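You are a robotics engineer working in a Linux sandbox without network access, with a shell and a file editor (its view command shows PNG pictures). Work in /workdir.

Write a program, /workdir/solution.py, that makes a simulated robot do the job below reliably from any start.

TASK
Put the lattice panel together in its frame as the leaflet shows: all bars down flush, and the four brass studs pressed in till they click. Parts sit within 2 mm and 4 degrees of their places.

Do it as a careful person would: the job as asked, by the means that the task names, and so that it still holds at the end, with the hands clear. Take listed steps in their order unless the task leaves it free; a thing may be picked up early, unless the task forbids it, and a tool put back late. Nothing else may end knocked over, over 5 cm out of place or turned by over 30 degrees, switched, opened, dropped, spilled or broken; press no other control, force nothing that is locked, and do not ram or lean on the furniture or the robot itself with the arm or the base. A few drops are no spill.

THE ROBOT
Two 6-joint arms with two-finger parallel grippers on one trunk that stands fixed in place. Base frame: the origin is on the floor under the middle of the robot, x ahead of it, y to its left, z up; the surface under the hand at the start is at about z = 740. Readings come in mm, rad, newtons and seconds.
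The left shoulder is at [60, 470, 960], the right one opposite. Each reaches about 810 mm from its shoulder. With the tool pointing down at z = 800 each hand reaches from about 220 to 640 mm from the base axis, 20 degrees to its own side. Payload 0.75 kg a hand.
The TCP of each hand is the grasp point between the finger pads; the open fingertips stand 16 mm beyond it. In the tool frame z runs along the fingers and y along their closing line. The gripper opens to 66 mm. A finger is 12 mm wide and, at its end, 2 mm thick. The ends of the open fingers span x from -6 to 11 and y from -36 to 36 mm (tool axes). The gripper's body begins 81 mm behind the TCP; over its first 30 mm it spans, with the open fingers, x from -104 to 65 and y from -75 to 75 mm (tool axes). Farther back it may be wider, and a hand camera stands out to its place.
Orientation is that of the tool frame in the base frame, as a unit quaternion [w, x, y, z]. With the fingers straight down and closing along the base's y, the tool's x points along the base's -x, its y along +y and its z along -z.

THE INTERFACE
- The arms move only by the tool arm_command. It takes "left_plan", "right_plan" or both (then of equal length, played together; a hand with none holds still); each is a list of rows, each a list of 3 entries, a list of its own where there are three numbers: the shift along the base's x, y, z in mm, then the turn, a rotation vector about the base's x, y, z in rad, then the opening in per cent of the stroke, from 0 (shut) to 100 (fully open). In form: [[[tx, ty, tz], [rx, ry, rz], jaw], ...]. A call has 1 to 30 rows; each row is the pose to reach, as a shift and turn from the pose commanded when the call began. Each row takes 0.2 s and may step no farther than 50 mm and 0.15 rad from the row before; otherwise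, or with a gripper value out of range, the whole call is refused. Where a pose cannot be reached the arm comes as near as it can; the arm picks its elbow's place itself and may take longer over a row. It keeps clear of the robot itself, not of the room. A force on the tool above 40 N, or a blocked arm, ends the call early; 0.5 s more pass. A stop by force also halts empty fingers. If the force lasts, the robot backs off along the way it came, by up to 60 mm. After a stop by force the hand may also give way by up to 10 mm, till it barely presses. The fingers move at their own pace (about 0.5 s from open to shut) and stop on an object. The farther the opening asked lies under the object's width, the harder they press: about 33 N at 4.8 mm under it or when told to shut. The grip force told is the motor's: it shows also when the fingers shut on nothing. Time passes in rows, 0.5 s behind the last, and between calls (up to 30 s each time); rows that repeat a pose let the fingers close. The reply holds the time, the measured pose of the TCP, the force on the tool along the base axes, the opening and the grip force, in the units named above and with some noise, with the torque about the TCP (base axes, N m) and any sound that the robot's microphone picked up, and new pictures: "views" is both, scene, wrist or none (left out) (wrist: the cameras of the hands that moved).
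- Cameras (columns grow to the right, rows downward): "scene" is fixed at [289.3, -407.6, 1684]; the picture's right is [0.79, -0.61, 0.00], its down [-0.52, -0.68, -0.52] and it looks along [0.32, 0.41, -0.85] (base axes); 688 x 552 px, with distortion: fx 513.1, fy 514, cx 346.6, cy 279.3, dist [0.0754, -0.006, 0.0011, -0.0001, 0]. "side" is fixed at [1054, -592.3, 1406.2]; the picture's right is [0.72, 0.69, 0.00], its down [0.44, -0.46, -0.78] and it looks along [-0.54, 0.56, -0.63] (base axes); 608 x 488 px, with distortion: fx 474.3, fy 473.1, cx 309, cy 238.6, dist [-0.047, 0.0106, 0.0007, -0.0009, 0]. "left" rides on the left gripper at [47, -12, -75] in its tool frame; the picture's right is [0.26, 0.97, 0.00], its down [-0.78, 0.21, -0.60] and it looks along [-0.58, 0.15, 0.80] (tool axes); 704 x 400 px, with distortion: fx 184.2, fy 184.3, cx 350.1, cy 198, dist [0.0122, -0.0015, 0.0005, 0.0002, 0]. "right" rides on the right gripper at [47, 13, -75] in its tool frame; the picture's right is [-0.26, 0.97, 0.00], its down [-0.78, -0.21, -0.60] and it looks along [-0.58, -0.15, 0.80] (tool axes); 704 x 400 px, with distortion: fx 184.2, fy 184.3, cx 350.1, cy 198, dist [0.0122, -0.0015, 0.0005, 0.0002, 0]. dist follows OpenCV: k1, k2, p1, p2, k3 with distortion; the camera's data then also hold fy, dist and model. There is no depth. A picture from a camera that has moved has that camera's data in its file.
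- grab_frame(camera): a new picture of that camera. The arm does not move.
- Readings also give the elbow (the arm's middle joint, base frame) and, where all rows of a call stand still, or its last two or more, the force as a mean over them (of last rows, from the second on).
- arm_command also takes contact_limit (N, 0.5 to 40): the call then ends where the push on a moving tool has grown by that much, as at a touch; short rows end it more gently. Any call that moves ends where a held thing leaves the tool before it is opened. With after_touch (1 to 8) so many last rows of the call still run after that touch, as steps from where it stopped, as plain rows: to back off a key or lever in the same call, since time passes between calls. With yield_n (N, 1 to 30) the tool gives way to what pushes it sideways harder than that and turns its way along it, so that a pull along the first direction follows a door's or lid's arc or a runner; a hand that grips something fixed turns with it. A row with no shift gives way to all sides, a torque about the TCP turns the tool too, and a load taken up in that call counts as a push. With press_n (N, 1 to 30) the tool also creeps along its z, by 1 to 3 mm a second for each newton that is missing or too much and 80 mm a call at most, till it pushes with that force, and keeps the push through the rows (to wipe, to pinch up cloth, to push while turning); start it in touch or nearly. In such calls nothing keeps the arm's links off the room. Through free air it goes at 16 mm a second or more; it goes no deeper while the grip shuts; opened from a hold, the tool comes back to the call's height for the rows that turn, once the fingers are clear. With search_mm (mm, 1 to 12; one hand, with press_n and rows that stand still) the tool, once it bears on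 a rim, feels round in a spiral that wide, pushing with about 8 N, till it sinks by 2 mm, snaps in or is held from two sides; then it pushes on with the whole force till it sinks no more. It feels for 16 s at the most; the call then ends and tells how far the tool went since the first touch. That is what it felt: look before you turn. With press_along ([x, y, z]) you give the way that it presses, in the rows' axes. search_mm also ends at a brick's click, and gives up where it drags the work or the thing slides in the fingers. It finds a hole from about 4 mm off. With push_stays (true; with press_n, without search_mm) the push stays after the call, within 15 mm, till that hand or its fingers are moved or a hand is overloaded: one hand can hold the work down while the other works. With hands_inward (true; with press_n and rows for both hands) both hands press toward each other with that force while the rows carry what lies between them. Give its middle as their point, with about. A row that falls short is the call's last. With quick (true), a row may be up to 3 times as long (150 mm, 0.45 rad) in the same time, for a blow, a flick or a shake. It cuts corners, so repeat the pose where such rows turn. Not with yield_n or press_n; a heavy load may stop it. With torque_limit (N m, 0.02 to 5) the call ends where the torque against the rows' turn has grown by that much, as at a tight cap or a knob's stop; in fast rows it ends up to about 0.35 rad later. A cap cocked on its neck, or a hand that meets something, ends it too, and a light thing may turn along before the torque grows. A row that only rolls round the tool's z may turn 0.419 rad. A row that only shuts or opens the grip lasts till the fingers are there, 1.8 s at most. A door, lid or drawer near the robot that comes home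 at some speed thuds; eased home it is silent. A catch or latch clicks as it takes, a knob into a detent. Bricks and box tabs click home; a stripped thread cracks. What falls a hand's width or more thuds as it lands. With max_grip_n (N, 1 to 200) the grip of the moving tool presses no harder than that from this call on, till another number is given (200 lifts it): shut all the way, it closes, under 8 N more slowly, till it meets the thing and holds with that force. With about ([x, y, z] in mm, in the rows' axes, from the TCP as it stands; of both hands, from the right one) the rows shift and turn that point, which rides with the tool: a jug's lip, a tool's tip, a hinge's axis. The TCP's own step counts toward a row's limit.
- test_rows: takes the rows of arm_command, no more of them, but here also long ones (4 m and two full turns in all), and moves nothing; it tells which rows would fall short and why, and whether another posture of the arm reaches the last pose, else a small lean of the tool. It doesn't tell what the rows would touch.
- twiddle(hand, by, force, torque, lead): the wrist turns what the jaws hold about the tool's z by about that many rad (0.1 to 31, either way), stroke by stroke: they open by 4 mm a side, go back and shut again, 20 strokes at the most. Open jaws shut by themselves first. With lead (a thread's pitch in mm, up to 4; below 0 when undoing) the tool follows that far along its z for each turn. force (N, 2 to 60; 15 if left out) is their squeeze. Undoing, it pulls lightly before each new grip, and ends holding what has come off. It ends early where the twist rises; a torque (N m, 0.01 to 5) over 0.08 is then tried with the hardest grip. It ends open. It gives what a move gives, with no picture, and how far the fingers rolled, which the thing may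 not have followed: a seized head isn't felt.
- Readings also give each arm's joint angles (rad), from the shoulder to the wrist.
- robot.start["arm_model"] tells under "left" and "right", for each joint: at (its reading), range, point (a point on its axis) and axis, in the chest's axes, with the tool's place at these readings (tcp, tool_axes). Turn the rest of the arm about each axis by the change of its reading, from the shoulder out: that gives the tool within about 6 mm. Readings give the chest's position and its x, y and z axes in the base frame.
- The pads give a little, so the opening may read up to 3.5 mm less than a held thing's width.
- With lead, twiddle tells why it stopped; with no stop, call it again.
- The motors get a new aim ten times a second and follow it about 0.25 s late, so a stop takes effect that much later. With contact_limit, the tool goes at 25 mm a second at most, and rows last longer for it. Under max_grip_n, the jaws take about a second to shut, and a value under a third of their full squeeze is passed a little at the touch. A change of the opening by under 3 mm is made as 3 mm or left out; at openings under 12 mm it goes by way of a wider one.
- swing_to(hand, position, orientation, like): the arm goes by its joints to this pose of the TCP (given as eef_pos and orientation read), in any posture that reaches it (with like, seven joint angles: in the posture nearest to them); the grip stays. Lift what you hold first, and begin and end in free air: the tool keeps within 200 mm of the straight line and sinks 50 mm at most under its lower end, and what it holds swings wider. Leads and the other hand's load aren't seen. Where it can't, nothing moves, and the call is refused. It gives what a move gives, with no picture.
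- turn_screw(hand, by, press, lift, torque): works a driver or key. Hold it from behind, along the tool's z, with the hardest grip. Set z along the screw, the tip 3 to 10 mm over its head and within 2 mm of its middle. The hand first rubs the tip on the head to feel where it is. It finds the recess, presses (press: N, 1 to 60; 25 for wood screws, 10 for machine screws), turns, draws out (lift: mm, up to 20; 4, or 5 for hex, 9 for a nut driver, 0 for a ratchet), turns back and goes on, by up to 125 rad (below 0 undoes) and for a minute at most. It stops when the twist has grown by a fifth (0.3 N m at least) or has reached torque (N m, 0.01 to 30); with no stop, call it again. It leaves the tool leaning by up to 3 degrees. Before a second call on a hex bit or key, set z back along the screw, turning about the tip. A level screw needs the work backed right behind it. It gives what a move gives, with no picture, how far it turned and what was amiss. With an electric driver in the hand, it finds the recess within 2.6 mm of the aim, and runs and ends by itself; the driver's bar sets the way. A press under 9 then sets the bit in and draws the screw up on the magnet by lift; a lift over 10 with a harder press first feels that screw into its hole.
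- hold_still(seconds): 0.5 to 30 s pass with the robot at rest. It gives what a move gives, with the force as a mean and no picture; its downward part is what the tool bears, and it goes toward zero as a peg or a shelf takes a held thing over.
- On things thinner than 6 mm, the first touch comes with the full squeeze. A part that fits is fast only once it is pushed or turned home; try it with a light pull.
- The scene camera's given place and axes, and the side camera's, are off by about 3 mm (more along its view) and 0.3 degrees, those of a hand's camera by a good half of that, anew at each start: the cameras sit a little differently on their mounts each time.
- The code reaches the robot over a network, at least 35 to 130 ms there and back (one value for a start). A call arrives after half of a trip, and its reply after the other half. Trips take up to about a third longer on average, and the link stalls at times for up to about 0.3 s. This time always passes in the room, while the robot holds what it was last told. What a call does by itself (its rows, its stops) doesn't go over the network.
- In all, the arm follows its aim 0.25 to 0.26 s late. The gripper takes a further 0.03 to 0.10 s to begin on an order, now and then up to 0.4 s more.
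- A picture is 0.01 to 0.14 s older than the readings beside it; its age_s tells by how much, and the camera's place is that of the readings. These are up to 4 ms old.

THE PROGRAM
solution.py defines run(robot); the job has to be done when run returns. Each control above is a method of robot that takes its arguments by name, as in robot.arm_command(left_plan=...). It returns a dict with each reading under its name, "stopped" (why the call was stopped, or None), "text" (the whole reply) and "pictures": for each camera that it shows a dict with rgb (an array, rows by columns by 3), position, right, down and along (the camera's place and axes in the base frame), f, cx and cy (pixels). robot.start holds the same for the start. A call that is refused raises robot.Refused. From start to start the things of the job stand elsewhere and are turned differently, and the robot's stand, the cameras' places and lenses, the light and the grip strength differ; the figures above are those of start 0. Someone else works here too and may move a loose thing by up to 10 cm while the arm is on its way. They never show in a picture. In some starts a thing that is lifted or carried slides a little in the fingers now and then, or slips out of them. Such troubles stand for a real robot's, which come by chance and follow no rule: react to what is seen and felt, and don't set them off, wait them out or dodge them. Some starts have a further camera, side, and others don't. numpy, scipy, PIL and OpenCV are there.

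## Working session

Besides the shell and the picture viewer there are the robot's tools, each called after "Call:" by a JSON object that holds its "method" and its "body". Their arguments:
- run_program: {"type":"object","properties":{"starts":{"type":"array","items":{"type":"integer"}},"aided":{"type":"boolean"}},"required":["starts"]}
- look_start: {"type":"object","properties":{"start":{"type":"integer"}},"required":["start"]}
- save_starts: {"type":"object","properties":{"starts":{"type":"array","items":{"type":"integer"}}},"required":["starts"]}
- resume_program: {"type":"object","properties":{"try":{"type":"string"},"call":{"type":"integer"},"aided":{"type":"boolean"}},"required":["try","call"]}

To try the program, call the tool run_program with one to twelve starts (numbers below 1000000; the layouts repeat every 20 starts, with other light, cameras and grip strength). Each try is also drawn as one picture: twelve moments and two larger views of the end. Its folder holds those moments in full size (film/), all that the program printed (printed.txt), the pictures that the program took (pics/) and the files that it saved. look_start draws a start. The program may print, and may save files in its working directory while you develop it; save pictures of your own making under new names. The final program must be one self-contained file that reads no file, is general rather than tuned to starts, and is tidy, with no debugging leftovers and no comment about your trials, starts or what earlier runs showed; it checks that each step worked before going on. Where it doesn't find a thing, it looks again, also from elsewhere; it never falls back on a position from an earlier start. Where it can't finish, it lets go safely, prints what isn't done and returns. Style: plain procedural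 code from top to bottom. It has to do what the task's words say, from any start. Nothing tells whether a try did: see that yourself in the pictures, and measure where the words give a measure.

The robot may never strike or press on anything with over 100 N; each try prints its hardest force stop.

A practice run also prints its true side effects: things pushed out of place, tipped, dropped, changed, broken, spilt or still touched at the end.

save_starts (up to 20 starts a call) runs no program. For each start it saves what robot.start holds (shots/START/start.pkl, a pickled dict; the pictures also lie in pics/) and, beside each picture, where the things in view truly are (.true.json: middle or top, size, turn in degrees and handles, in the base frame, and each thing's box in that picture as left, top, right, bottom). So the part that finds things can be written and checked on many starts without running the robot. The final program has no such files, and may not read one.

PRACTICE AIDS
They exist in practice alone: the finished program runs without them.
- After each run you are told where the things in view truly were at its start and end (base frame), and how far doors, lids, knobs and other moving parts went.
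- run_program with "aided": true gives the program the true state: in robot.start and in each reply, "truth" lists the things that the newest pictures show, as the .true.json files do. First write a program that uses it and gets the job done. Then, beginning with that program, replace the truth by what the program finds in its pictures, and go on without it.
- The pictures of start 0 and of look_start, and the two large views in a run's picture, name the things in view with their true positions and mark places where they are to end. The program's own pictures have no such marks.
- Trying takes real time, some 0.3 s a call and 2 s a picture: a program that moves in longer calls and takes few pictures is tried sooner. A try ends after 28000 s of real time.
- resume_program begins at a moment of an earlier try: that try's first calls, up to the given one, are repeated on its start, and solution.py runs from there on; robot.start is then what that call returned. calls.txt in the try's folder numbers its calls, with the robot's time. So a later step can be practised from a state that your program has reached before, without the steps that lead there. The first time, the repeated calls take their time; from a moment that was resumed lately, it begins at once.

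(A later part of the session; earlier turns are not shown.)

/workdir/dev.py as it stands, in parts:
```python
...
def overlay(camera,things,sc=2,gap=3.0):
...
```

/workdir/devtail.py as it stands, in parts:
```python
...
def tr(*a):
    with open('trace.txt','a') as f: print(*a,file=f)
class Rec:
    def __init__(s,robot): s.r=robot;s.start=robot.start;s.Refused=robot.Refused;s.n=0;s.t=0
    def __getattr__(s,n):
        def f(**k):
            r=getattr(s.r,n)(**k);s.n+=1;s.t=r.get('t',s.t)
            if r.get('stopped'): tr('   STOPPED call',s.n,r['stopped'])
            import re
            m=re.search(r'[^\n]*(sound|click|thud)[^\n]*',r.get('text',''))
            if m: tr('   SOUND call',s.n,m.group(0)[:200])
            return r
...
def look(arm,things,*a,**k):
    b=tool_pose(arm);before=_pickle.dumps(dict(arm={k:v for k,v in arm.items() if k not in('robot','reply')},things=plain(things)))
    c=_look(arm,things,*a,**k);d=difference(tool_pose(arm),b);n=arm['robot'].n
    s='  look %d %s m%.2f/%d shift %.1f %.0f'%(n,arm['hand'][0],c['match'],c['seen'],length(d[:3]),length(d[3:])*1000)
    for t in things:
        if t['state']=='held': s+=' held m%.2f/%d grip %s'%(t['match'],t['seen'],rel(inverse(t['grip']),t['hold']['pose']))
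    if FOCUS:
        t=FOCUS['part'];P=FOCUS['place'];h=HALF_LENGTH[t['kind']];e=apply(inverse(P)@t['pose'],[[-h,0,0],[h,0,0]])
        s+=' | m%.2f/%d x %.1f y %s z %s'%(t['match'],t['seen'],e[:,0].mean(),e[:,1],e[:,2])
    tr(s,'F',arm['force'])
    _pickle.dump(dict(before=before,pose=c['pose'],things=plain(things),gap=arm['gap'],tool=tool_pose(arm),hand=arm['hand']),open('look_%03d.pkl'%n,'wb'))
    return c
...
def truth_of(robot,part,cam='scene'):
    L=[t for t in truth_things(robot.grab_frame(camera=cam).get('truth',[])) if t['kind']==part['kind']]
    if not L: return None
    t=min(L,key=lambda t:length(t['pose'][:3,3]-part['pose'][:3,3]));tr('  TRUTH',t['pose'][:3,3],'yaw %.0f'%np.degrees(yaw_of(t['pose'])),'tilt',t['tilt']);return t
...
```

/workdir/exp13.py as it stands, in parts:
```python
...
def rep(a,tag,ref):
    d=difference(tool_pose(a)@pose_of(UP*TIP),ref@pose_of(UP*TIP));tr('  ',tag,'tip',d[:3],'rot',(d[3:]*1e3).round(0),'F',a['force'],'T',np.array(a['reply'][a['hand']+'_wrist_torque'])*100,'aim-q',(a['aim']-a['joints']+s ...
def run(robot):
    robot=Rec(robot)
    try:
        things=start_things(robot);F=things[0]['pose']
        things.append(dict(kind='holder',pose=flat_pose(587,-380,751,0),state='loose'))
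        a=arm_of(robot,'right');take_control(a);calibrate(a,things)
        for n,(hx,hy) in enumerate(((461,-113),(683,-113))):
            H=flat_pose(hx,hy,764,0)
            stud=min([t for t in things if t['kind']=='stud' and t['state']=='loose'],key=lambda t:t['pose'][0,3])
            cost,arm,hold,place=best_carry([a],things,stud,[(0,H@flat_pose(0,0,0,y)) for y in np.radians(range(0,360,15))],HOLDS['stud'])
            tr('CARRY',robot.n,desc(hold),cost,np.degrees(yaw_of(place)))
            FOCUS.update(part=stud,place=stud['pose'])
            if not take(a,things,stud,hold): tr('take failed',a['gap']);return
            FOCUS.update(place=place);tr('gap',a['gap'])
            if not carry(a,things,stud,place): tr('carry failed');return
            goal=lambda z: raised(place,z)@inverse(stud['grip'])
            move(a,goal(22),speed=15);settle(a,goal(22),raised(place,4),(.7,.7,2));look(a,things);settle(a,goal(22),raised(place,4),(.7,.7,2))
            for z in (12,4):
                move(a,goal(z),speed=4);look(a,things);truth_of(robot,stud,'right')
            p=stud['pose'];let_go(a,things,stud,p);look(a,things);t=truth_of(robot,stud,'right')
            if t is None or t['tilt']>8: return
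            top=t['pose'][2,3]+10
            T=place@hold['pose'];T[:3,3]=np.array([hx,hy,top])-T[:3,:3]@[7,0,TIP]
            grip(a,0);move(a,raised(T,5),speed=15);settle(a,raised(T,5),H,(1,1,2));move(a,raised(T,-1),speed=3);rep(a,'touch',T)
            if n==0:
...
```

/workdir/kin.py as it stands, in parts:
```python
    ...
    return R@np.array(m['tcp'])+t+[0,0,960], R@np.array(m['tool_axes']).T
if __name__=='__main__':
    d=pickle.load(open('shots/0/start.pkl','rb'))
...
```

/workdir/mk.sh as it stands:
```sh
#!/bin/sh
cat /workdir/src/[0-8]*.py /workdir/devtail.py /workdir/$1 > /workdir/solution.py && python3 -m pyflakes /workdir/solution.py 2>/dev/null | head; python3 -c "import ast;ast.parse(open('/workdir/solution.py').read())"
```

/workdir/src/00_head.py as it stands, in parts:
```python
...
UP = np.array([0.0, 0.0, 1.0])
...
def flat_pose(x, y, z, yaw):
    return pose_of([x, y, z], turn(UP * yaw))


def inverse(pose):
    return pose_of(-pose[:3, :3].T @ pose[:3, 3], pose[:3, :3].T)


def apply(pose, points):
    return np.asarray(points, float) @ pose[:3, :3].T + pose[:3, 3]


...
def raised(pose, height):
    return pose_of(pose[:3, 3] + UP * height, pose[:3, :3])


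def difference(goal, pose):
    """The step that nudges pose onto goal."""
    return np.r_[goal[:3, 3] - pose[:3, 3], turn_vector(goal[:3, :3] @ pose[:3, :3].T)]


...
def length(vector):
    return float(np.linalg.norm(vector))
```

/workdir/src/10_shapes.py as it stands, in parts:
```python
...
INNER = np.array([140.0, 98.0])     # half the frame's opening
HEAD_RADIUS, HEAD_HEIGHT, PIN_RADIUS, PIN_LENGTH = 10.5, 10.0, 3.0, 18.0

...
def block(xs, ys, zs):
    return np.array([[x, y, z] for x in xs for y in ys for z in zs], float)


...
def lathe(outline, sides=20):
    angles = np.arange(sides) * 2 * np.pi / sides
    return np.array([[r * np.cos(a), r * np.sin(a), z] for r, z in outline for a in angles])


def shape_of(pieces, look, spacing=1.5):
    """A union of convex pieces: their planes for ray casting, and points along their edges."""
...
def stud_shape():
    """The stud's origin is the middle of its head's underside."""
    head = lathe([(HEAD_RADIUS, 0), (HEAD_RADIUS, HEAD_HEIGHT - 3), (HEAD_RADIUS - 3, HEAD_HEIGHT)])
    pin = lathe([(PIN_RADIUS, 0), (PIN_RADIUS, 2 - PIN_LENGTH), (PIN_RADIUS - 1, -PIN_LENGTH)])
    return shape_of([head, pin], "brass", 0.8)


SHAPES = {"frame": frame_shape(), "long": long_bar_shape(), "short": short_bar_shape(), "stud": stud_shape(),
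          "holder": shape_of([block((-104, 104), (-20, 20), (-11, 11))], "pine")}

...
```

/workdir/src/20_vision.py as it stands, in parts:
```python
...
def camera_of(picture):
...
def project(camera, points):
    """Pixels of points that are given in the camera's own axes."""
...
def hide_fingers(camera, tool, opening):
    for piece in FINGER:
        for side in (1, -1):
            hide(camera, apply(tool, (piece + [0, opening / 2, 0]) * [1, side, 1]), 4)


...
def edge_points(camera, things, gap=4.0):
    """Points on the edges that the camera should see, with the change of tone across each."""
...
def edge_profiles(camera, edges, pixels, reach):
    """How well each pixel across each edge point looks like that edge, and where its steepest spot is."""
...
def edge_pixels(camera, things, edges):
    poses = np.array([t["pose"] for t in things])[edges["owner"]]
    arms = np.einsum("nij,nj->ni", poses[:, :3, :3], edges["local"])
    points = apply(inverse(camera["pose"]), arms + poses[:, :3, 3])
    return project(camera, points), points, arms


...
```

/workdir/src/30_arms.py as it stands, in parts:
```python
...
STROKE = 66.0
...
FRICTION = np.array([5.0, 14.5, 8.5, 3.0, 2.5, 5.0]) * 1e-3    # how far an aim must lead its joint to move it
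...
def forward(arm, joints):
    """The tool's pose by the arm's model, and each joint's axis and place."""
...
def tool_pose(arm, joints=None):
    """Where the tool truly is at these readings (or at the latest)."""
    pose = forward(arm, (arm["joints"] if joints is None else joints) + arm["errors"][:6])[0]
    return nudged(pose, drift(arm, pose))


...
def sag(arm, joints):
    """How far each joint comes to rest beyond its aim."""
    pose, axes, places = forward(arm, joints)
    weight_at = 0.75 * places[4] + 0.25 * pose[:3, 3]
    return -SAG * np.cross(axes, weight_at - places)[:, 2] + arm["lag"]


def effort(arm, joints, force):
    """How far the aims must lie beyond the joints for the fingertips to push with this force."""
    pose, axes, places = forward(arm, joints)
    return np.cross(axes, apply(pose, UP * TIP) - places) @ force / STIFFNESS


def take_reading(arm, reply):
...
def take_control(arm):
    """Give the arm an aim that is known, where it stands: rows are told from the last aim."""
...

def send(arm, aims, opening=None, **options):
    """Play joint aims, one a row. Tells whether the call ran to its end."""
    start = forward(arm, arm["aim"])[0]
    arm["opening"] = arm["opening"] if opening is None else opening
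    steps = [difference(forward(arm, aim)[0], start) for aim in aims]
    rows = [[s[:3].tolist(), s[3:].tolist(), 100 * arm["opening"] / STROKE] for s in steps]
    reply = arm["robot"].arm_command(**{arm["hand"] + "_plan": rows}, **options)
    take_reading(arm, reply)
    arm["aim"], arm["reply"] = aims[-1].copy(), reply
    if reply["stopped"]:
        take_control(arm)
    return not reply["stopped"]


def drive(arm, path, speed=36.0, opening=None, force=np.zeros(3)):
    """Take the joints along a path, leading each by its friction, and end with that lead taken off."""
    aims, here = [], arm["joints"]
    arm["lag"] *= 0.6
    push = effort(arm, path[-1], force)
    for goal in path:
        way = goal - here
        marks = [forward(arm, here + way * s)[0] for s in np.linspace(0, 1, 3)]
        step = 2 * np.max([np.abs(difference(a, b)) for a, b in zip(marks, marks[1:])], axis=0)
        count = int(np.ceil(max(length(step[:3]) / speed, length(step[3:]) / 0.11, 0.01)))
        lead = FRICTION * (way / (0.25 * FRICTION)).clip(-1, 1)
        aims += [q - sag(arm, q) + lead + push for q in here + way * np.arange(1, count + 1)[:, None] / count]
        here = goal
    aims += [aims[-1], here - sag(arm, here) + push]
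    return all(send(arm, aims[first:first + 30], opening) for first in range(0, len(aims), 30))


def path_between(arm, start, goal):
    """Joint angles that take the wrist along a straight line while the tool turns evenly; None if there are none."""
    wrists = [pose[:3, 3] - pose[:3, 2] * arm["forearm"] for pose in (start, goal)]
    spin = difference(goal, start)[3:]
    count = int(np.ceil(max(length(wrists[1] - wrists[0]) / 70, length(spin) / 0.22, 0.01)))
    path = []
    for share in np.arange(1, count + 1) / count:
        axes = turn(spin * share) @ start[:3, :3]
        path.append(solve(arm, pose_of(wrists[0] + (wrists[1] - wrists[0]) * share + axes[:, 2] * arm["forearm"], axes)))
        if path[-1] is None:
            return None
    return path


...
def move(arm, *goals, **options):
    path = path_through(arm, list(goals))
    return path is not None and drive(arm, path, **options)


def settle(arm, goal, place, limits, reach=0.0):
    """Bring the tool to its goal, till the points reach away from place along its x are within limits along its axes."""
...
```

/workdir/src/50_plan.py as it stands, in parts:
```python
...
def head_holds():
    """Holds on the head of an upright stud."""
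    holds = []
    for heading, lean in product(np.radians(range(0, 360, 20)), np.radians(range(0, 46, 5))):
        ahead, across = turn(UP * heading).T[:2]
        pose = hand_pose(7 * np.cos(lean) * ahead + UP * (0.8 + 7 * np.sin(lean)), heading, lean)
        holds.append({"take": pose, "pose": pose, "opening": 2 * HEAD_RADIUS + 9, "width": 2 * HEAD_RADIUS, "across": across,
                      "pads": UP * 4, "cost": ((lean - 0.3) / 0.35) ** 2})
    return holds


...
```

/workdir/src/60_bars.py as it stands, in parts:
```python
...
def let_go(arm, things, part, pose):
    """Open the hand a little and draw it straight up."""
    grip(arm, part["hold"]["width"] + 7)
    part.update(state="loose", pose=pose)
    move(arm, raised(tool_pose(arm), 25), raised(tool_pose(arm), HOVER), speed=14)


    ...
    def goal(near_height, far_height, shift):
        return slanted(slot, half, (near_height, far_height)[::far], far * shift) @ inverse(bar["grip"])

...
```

```bash
cd /workdir; cat runs/016_start1/trace.txt | cut -c1-260
```

```text
travel True
  look 3 r m0.80/1490 shift 1.3 19 F [-3.7 -3.6 -1.5]
travel True
  look 5 r m0.88/735 shift 0.7 6 F [-3.  -2.2 -0.2]
travel True
  look 7 r m0.85/1506 shift 0.7 3 F [-2.4 -2.7 -1.8]
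CARRY 7 tooth k=0 lean=15 head=140 4.514537682512781 -105.00000000000001
  look 9 r m0.87/819 shift 1.1 3 | m1.00/25 x 1.9 y [-1. -1.] z [0. 0.] F [-4.  -0.5 -0.7]
  settle 2 True [ 0.4  0.5 -0.3  0.4  0.5 -0.3]
  settle 2 True [ 0.6 -0.3 -0.7  0.6 -0.3 -0.7]
gap 19.3
  look 19 r m0.81/1603 shift 0.2 2 held m0.77/22 grip p [ 0.9 -0.1  0.8] r [ 0. -2. -0.] | m0.77/22 x 2.2 y [-2.7 -2.7] z [56. 56.] F [-3.7 -2.9 -1. ]
  settle 5 True [ 0.8  0.5 -0.4  0.8  0.5 -0.4]
  look 26 r m0.81/1394 shift 0.2 2 held m0.73/22 grip p [ 0.6 -0.1  1.1] r [-0. -0. -0.] | m0.73/22 x 1.1 y [0.2 0.2] z [21.9 21.9] F [ 3.   1.1 -1. ]
  settle 5 True [ 1.3 -0.8  0.4  1.3 -0.8  0.4]
  look 33 r m0.82/1295 shift 0.3 0 held m0.71/21 grip p [ 0.4 -0.   1.4] r [0. 1. 0.] | m0.71/21 x 2.1 y [-1.9 -1.9] z [8.1 8.1] F [-1.3  0.  -1.4]
  TRUTH [ 461. -113.  772.] yaw -105 tilt 0
  look 36 r m0.82/1282 shift 1.0 1 held m0.71/21 grip p [0.1 0.1 1.6] r [-0.  1. -0.] | m0.71/21 x 1.0 y [-1.4 -1.4] z [6. 6.] F [-0.8  0.3  5.6]
  TRUTH [ 462. -112.  769.] yaw -104 tilt 1
  look 40 r m0.82/1548 shift 0.1 2 | m1.00/25 x 1.2 y [-1.4 -1.4] z [6. 6.] F [ 1.5  0.6 -1.2]
  TRUTH [ 462. -113.  770.] yaw -104 tilt 0
  settle 2 True [-0.5  0.9 -0.9 -0.5  0.9 -0.9]
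   touch tip [-1.7 -1.7 -1.1] rot [-4.  6. -5.] F [-2.7 -2.4  0.1] T [-4.  6. -7.] aim-q [-0.1  3.1 -4.8  1.  -5.7 -6. ]
   F4 tip [-2.2 -1.4 -1.2] rot [-3.  7. -4.] F [-0.6 -0.9  1.3] T [  2. -11.  -6.] aim-q [-0.2 11.2  0.4 -0.8  0.5 -2.7]
t: 59.8
left_eef_pos: [334.0, 114.6, 985.5]
left_orientation: [-0.007, 0.002, 1.0, 0.007]
left_contact_force: [0.0, -0.6, 0.2]
left_mean force: [-0.21, 0.19, -0.05]
left_wrist_torque: [0.02, -0.02, 0.04]
left_opening: 66.1
left_grip_force: 0.1
left_joint angles: [0.913, 0.335, 0.0, 1.363, 0.002, 1.463, 0.909]
left_elbow: [155.0, 346.9, 1224.1]
right_eef_pos: [461.8, -112.4, 798.3]
right_orientation: [0.124, -0.299, 0.945, 0.044]
right_contact_force: [-0.6, -0.9, 1.3]
right_mean force: [-0.1, 0.25, 1.05]
right_wrist_torque: [0.02, -0.11, -0.06]
right_opening: 0.0
right_grip_force: 24.6
right_joint angles: [0.737, 0.681, 0.0, 1.47, -0.037, 0.73, 0.147]
right_elbow: [234.0, -311.8, 1156.0]
right joints allow a turn about the tool's z of: [2.793, -3.142]
chest position: [-0.0, -0.1, 960.0]
chest axes: [[1.0, 0.0, 0.0], [0.0, 1.0, 0.0], [0.0, 0.0, 1.0]]
   F8 tip [-2.5 -1.7 -1.8] rot [-5.  9. -4.] F [-1.6 -0.6  6.4] T [-9.  6. -2.] aim-q [-0.3 18.8  5.9  1.3  5.1 -2.7]
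   F12 tip [-2.1 -1.9 -1.9] rot [-6.  7. -2.] F [ 1.1  1.7 12. ] T [-8. 12.  9.] aim-q [-0.4 27.9 11.3  6.1 11.1 -2.7]
   F16 tip [-2.9 -2.4 -2.3] rot [-8. 10. -3.] F [ 2.5  2.4 12. ] T [-11.   1.   3.] aim-q [-0.2 36.2 16.4  6.3 13.6 -2.8]
   F20 tip [-3.  -2.3 -2.5] rot [-4. 13. -6.] F [ 4.9  3.7 15.6] T [ 3. -6. -1.] aim-q [ 1.2 45.1 20.9  2.2 21.  -0.6]
   F24 tip [-3.3 -2.5 -3.1] rot [-6. 16. -6.] F [ 1.5  2.1 17.8] T [ 17. -26.  -1.] aim-q [ 1.3 52.  28.2  2.9 23.4 -0.2]
   F28 tip [-3.3 -2.5 -3.3] rot [-7. 17. -7.] F [ 1.3  0.5 20.4] T [ 26. -22.  -2.] aim-q [ 1.3 59.9 36.1  4.4 25.4 -0.1]
  TRUTH [ 462. -113.  768.] yaw -104 tilt 1
```

```bash
cd /workdir; cat > ov.py <<'E'
# ov.py run out scale cols crop(x,y,w,h or -) n1 n2 ...   (n with suffix r: raw)
exec(open('/workdir/dev.py').read())
run,out,sc,cols,crop=sys.argv[1:6];sc=float(sc);ims=[]
def load(run,n):
    L=pickle.load(open(f'/workdir/runs/{run}/look_{n:03d}.pkl','rb'))
    f=f'/workdir/runs/{run}/pics/{n:03d}_{L["hand"]}'
    j=json.load(open(f+'.json'));j['rgb']=cv2.imread(f+'.png')[:,:,::-1]
    c=camera_of(j);c['pose']=L['pose'];hide_fingers(c,L['tool'],L['gap']);return c,L,j
if __name__=='__main__':
  for a in sys.argv[6:]:
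    n=int(a.rstrip('r'));c,L,j=load(run,n)
    im=cv2.resize(j['rgb'][:,:,::-1],None,fx=sc,fy=sc,interpolation=cv2.INTER_CUBIC) if a[-1]=='r' else overlay(c,L['things'],sc,2.5)
    if crop!='-':
        x,y,w,h=[int(int(v)*sc) for v in crop.split(',')];im=np.ascontiguousarray(im[y:y+h,x:x+w])
    cv2.putText(im,a,(4,16),0,.55,(0,255,255),1);ims.append(im)
  cols=int(cols)
  while len(ims)%cols:ims.append(ims[0]*0)
  cv2.imwrite(out,np.vstack([np.hstack(ims[i:i+cols]) for i in range(0,len(ims),cols)]))
E
ls runs/016_start1/pics | head -30; cat runs/016_start1/pics/009_right.json | head -c 600; python3 ov.py 016_start1 /tmp/o.png 4 3 290,160,130,110 9r 26r 40r 9 26 40
```

```text
000_left.json
000_left.png
000_right.json
000_right.png
000_scene.json
000_scene.png
000_side.json
000_side.png
003_right.json
003_right.png
006_right.json
006_right.png
008_right.json
008_right.png
011_right.json
011_right.png
023_right.json
023_right.png
032_right.json
032_right.png
040_right.json
040_right.png
041_right.json
041_right.png
043_right.json
043_right.png
044_right.json
044_right.png
048_right.json
048_right.pngcat: runs/016_start1/pics/009_right.json: No such file or directory
Traceback (most recent call last):
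  File "/workdir/ov.py", line 11, in <module>
    n=int(a.rstrip('r'));c,L,j=load(run,n)
                               ~~~~^^^^^^^
  File "/workdir/ov.py", line 7, in load
    j=json.load(open(f+'.json'));j['rgb']=cv2.imread(f+'.png')[:,:,::-1]
                ~~~~^^^^^^^^^^^
FileNotFoundError: [Errno 2] No such file or directory: '/workdir/runs/016_start1/pics/009_right.json'
```

View /tmp/o.png

```text
The path /tmp/o.png does not exist. Please provide a valid path.
```

```bash
cd /workdir; head -14 runs/016_start1/calls.txt; python3 - <<'E'
p='ov.py';s=open(p).read()
s=s.replace('''    f=f'/workdir/runs/{run}/pics/{n:03d}_{L["hand"]}'
''','''    calls=[l for l in open(f'/workdir/runs/{run}/calls.txt')]
    f=sorted(x for x in glob.glob(f'/workdir/runs/{run}/pics/*.png') if not x.split('/')[-1].startswith('000'))[L['pic'] if 'pic' in L else PIC[n]][:-4]
''').replace("def load","PIC={9:3,26:5,40:10,33:6}\ndef load")
open(p,'w').write(s)
p='devtail.py';s=open(p).read()
s=s.replace("s.n=0;s.t=0","s.n=0;s.t=0;s.pics=0").replace("s.n+=1;","s.n+=1;s.pics+=len(r.get('pictures') or {});").replace("dict(before=before,pose","dict(pic=arm['robot'].pics-1,before=before,pose")
open(p,'w').write(s)
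E
python3 ov.py 016_start1 /tmp/o.png 4 3 290,160,130,110 9r 26r 40r 9 26 40
```

```text
1 0.8 s swing_to
2 3.1 s arm_command
3 3.2 s grab_frame
4 7.2 s arm_command
5 7.3 s grab_frame
6 11.4 s arm_command
7 11.5 s grab_frame
8 14.8 s arm_command
9 14.9 s grab_frame
10 16.7 s arm_command
11 17.9 s arm_command
12 19.1 s arm_command
13 20.5 s arm_command
14 21.7 s arm_command
```

View /tmp/o.png

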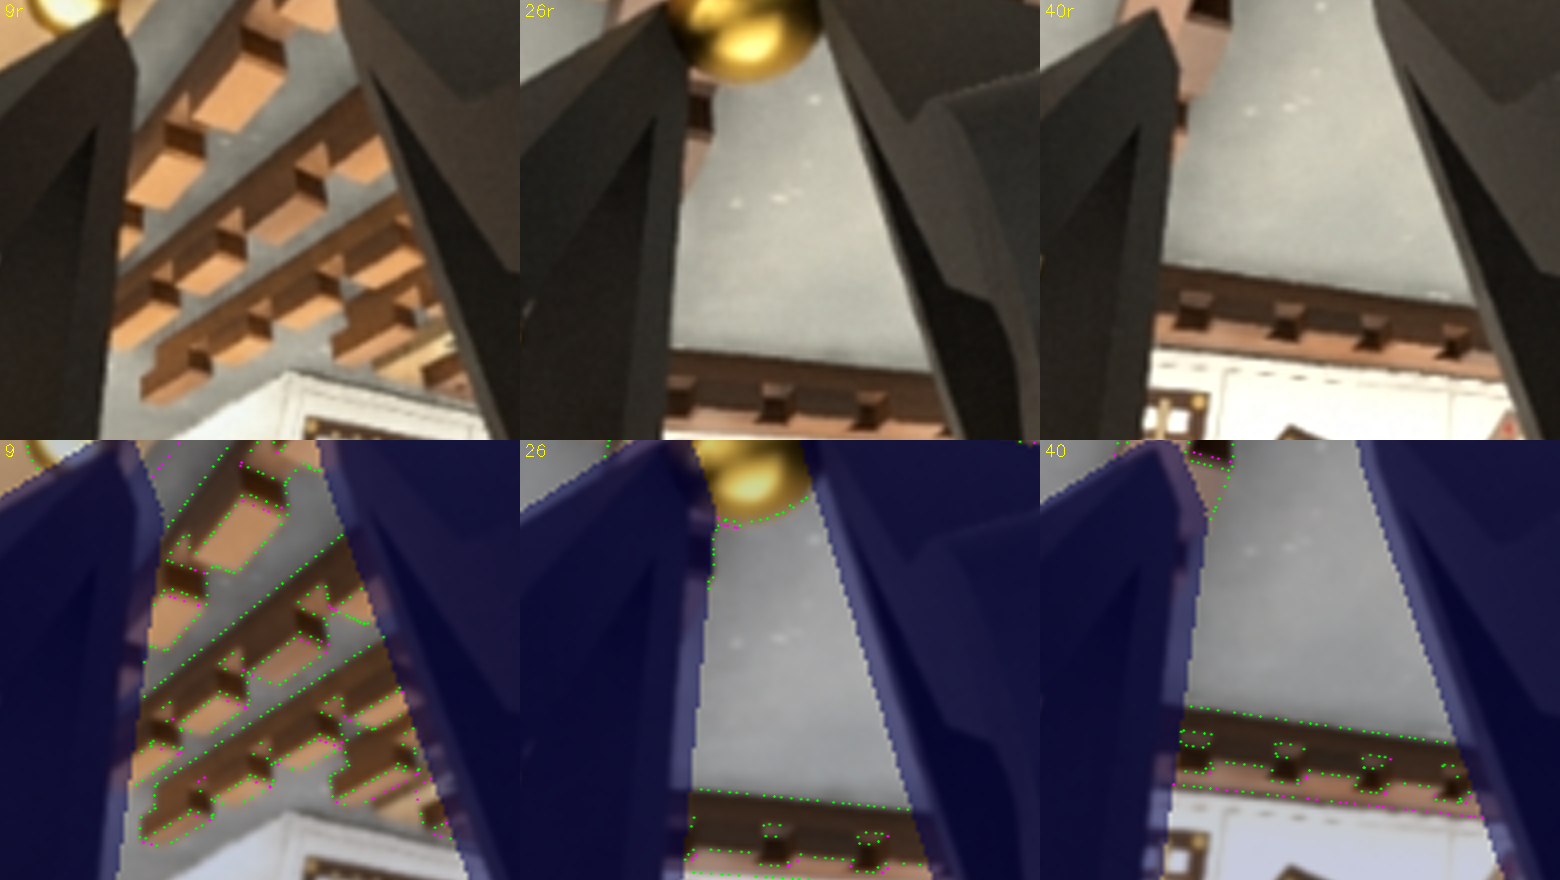

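```bash
cd /workdir; python3 ov.py 016_start1 /tmp/o.png 5 3 285,95,100,90 9r 26r 40r 9 26 40
```

```text
(no output)
```

View /tmp/o.png

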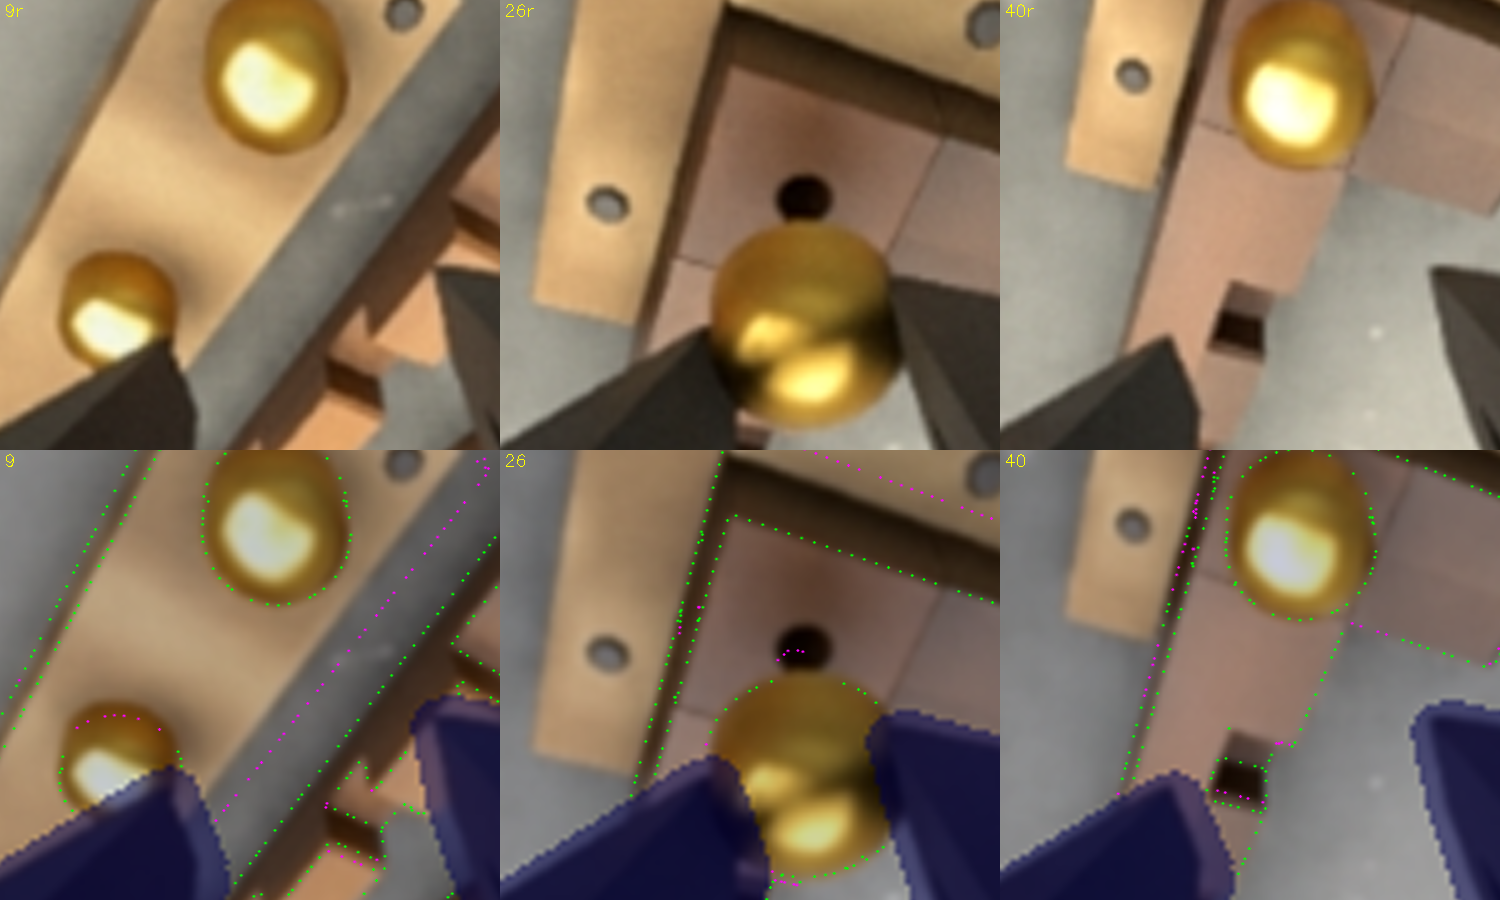

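```bash
cd /workdir; cat > an16.py <<'E'
__name__='x'
import sys;sys.argv=['','','',1,1,'']
exec(open('ov.py').read())
PIC.update({3:0,5:1,7:2,19:4})
ims=[]
for n in (3,7,9,19):
    c,L,j=load('016_start1',n)
    for P in ([509,-380,764],[613,-380,764]):
        p=apply(inverse(c['pose']),np.array(P,float));u,v=project(c,p);r=int(30*184/p[2])
        if not(0<u<704 and 0<v<400) or p[2]<0: continue
        # virtual camera looking straight at the point, upright
        z=np.array(P)-c['pose'][:3,3];d=length(z);z/=d;x=np.cross(z,UP);x/=length(x);y=np.cross(z,x)
        U,V=np.meshgrid(np.arange(-24,24,.125),np.arange(-24,24,.125))
        W=np.array(P)+U[...,None]*x+V[...,None]*y
        px=project(c,apply(inverse(c['pose']),W));im=np.ascontiguousarray(cv2.remap(j['rgb'],px[...,0].astype('f'),px[...,1].astype('f'),cv2.INTER_CUBIC)[:,:,::-1])
        for zz,col in ((772,(0,0,255)),(760,(0,255,0)),(756,(255,0,0))):
            for a in np.arange(0,6.28,.2):
                q=np.array([P[0]+10*np.cos(a),P[1]+10*np.sin(a),zz])-c['pose'][:3,3];q=q*d/(q@z)
                cv2.circle(im,(int((q@x+24)*8),int((q@y+24)*8)),1,col,-1)
        cv2.putText(im,'%d %d d%.0f el%.0f'%(n,P[0],d,np.degrees(np.arcsin(-z[2]))),(3,15),0,.5,(255,255,255));ims.append(im)
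while len(ims)%4:ims.append(ims[0]*0)
cv2.imwrite('/tmp/o.png',np.vstack([np.hstack(ims[i:i+4]) for i in range(0,len(ims),4)]))
E
python3 an16.py; cat runs/016_start1/printed.txt | head; grep -il "click" runs/016_start1/*.txt
```

```text
Traceback (most recent call last):
  File "solution.py", line 1016, in run
    move(a,raised(T,50));stud['pose']=place;stud['state']='home';look(a,things);truth_of(robot,stud,'right')
    ~~~~^^^^^^^^^^^^^^^^
  File "solution.py", line 566, in move
    return path is not None and drive(arm, path, **options)
```

View /tmp/o.png

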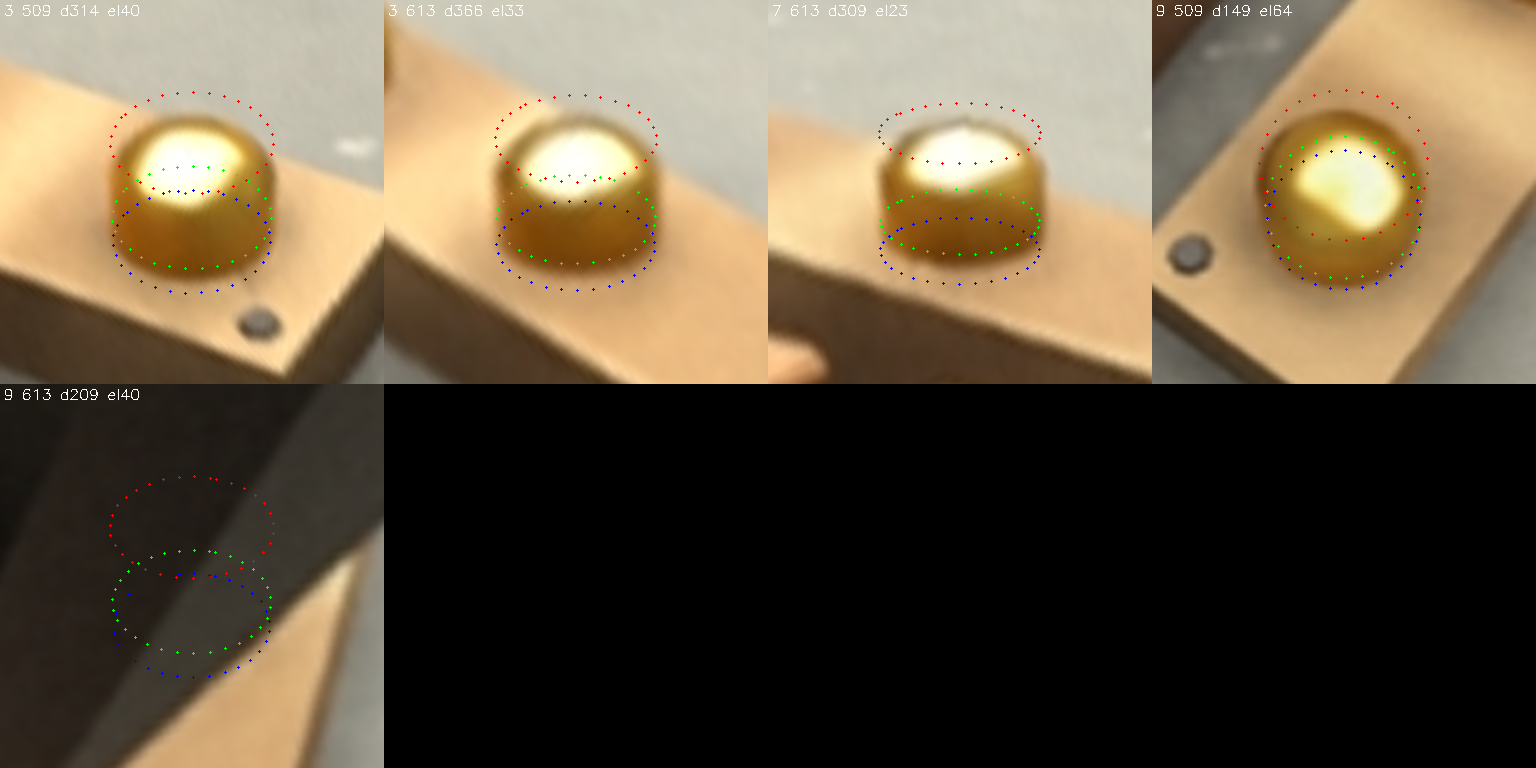

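```bash
cd /workdir; cat > an17.py <<'E'
__name__='x'
import sys;sys.argv=['','','',1,1,'']
exec(open('ov.py').read())
PIC.update({3:0,5:1,7:2,19:4})
D=[load('016_start1',n) for n in (3,7,9)]
def score(which,things_of):
    tot=n=0
    for c,L,j in D:
        th=things_of(L);e=edge_points(c,th,1.5)
        m=np.array([th[i]['kind']==which for i in e['owner']])
        e={k:(v[m] if k!='tones' else v) for k,v in e.items()}
        px=edge_pixels(c,th,e)[0];s,x=edge_profiles(c,e,px,3)
        tot+=(s*np.exp(-.5*(x/.5)**2)).max(1).sum();n+=m.sum()
    return tot/n,n
def TH(L): return [dict(kind='stud',pose=flat_pose(x,-380,772-HH,0)) for x in (509,561,613,665)]+[dict(kind='holder',pose=flat_pose(587,-380,740,0))]+[t for t in L['things'] if t['kind'] in('long','frame')]
HH=14
def setstud(R,cyl):
    d=HH-cyl;prof=[(R,0),(R,cyl)]+[(R*f,cyl+d*(1-f*f)) for f in (.75,.4,.05)]
    SHAPES['stud']=shape_of([lathe(prof),lathe([(3,0),(3,HH-28)])],'brass',.8)
setstud(10.2,10.5)
res=[]
for l in (96,98,100,102,104):
  for w in (15,16,17,18):
    for h in (17,18,19):
        SHAPES['holder']=shape_of([block((-l,l),(-w,w),(0,h))],'pine');res.append((score('holder',TH)[0],l,w,h))
res.sort(reverse=True);print(res[:4]);_,l,w,h=res[0];SHAPES['holder']=shape_of([block((-l,l),(-w,w),(0,h))],'pine')
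res=[]
for HH in (13,14,15):
  for R in (10,10.25,10.5):
    for d in (2,3,4,5):
        setstud(R,HH-d);res.append((round(score('stud',TH)[0],3),HH,R,d))
res.sort(reverse=True);print(res[:8])
E
python3 an17.py
```

```text
[(np.float64(0.7592385605272934), 100, 18, 18), (np.float64(0.6650575698146154), 98, 18, 18), (np.float64(0.6625827069901289), 96, 18, 18), (np.float64(0.6581883643615903), 102, 18, 18)]
[(np.float64(0.629), 14, 10.25, 5), (np.float64(0.628), 14, 10.25, 4), (np.float64(0.613), 14, 10.5, 5), (np.float64(0.574), 14, 10.5, 4), (np.float64(0.57), 14, 10.25, 3), (np.float64(0.565), 14, 10, 4), (np.float64(0.543), 14, 10, 5), (np.float64(0.538), 14, 10, 3)]
```

```bash
cd /workdir; python3 - <<'E'
p='src/10_shapes.py';s=open(p).read()
s=s.replace("= 10.5, 10.0, 3.0, 18.0","= 10.3, 14.0, 3.0, 14.0")
s=s.replace("head = lathe([(HEAD_RADIUS, 0), (HEAD_RADIUS, HEAD_HEIGHT - 3), (HEAD_RADIUS - 3, HEAD_HEIGHT)])","head = lathe([(HEAD_RADIUS, 0)] + [(HEAD_RADIUS * r, HEAD_HEIGHT - 4.5 * r * r) for r in (1, 0.7, 0.25)])")
s=s.replace("block((-104, 104), (-20, 20), (-11, 11))","block((-100, 100), (-18, 18), (-18, 0))")
open(p,'w').write(s)
p='src/50_plan.py';s=open(p).read()
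s=s.replace("UP * (0.8 + 7 * np.sin(lean))","UP * (2 + 7 * np.sin(lean))").replace('"pads": UP * 4,','"pads": UP * 6,')
open(p,'w').write(s)
p='src/30_arms.py';s=open(p).read()
a=s.index("def send(");b=s.index("def drive(")
s=s[:a]+'''def rows_between(arm, start, goal, speed):
    """Joint angles on the way from start to goal, no more than one row's step apart."""
    marks = [forward(arm, start + (goal - start) * share)[0] for share in (0, 0.5, 1)]
    step = 2 * np.max([np.abs(difference(a, b)) for a, b in zip(marks, marks[1:])], axis=0)
    count = int(np.ceil(max(length(step[:3]) / speed, length(step[3:]) / (0.003 * max(speed, 36)), 0.01)))
    return list(start + (goal - start) * np.arange(1, count + 1)[:, None] / count)


def send(arm, aims, opening=None):
    """Play joint aims, one a row. Tells whether they were played to the end."""
    aims = sum((rows_between(arm, a, b, 47) for a, b in zip([arm["aim"]] + aims, aims)), [])
    arm["opening"] = arm["opening"] if opening is None else opening
    for first in range(0, len(aims), 30):
        start, part = forward(arm, arm["aim"])[0], aims[first:first + 30]
        steps = [difference(forward(arm, aim)[0], start) for aim in part]
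        rows = [[step[:3].tolist(), step[3:].tolist(), 100 * arm["opening"] / STROKE] for step in steps]
        reply = arm["robot"].arm_command(**{arm["hand"] + "_plan": rows})
        take_reading(arm, reply)
        arm["aim"], arm["reply"] = part[-1].copy(), reply
        if reply["stopped"]:
            take_control(arm)
            return False
    return True


'''+s[b:]
a=s.index("        way = goal - here");b=s.index("def path_between")
s=s[:a]+'''        lead = FRICTION * ((goal - here) / (0.25 * FRICTION)).clip(-1, 1)
        aims += [joints - sag(arm, joints) + lead + push for joints in rows_between(arm, here, goal, speed)]
        here = goal
    return send(arm, aims + [aims[-1], here - sag(arm, here) + push], opening)


'''+s[b:]
open(p,'w').write(s)
p='devtail.py';s=open(p).read()
s=s.replace("            import re\n","            new=set(r)-set(s.start)-{'text','stopped','taken','pictures','truth','left_mean force','right_mean force'}\n            if new: tr('   KEYS call',s.n,{k:r[k] for k in new})\n            import re\n")
open(p,'w').write(s)
p='exp13.py';s=open(p).read()
a=s.index("            move(a,goal(22)");b=s.index("            truth_of(robot,stud,'right')\n            move(a,raised(T,50))")
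s=s[:a]+'''            move(a,goal(18),speed=15);settle(a,goal(18),raised(place,4),(1,1,2));look(a,things)
            move(a,goal(3),speed=4);look(a,things);truth_of(robot,stud,'right')
            T=tool_pose(a);q=a['joints'].copy()
            for f in (6,12,18,24,30,36,42):
                ok=send(a,[q-sag(a,q)+effort(a,q,-UP*f)]*4);rep(a,'F%d'%f,T);truth_of(robot,stud,'right')
                if not ok: break
            tr(a['reply']['text'])
            look(a,things);send(a,[q-sag(a,q)]*2);rep(a,'off',T);look(a,things)
            let_go(a,things,stud,place)
'''+s[b:]
s=s.replace("flat_pose(587,-380,751,0)","flat_pose(587,-380,758,0)").replace("move(a,raised(T,50));","")
open(p,'w').write(s)
E
./mk.sh exp13.py
```

```text
(no output)
```

Call:
{"method": "run_program", "body": {"starts": [1], "aided": true}}

```text
start 1: the program ran to its end; ended at 89 s after 86 calls; force stops 1, the hardest at 48 N; side effects: none; picture: runs/017_start1/film.png
truly, at the start (base frame, mm): long teak bar middle [537.0, -182.0, 752.0], turned -2.0 degrees; long teak bar middle [616.0, -230.0, 752.0], turned -4.0 degrees; long teak bar middle [568.0, -280.0, 752.0], turned -3.0 degrees; long teak bar middle [611.0, -327.0, 752.0], turned 3.0 degrees; short ash bar middle [385.0, 338.0, 752.0], turned -121.0 degrees; short ash bar middle [513.0, 415.0, 752.0], turned -84.0 degrees; short ash bar middle [573.0, 403.0, 752.0], turned -89.0 degrees; short ash bar middle [610.0, 363.0, 752.0], turned -91.0 degrees; short ash bar middle [647.0, 366.0, 752.0], turned -88.0 degrees; short ash bar middle [710.0, 386.0, 752.0], turned -103.0 degrees; brass stud middle [509.0, -380.0, 758.0], turned -90.0 degrees; brass stud middle [561.0, -380.0, 758.0],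 turned -90.0 degrees; brass stud middle [613.0, -380.0, 758.0], turned -90.0 degrees; brass stud middle [665.0, -380.0, 758.0], turned -90.0 degrees; lattice frame middle [572.0, 40.0, 752.0], turned -90.0 degrees
truly, at the end (base frame, mm): long teak bar middle [537.0, -182.0, 752.0], turned -2.0 degrees; long teak bar middle [616.0, -230.0, 752.0], turned -4.0 degrees; long teak bar middle [568.0, -280.0, 752.0], turned -3.0 degrees; long teak bar middle [611.0, -327.0, 752.0], turned 3.0 degrees; short ash bar middle [385.0, 338.0, 752.0], turned -121.0 degrees; short ash bar middle [513.0, 415.0, 752.0], turned -84.0 degrees; short ash bar middle [573.0, 403.0, 752.0], turned -89.0 degrees; short ash bar middle [610.0, 363.0, 752.0], turned -91.0 degrees; short ash bar middle [647.0, 366.0, 752.0], turned -88.0 degrees; short ash bar middle [710.0, 386.0, 752.0], turned -103.0 degrees; brass stud middle [462.0, -113.0, 766.0], turned -101.0 degrees; brass stud middle [684.0, -113.0, 766.0], turned -28.0 degrees; brass stud middle [613.0, -380.0, 758.0], turned -90.0 degrees; brass stud middle [665.0, -380.0, 758.0], turned -90.0 degrees; lattice frame middle [573.0, 40.0, 752.0], turned -90.0 degrees; leaflet middle [841.0, 40.0, 873.0], turned -90.0 degrees
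```

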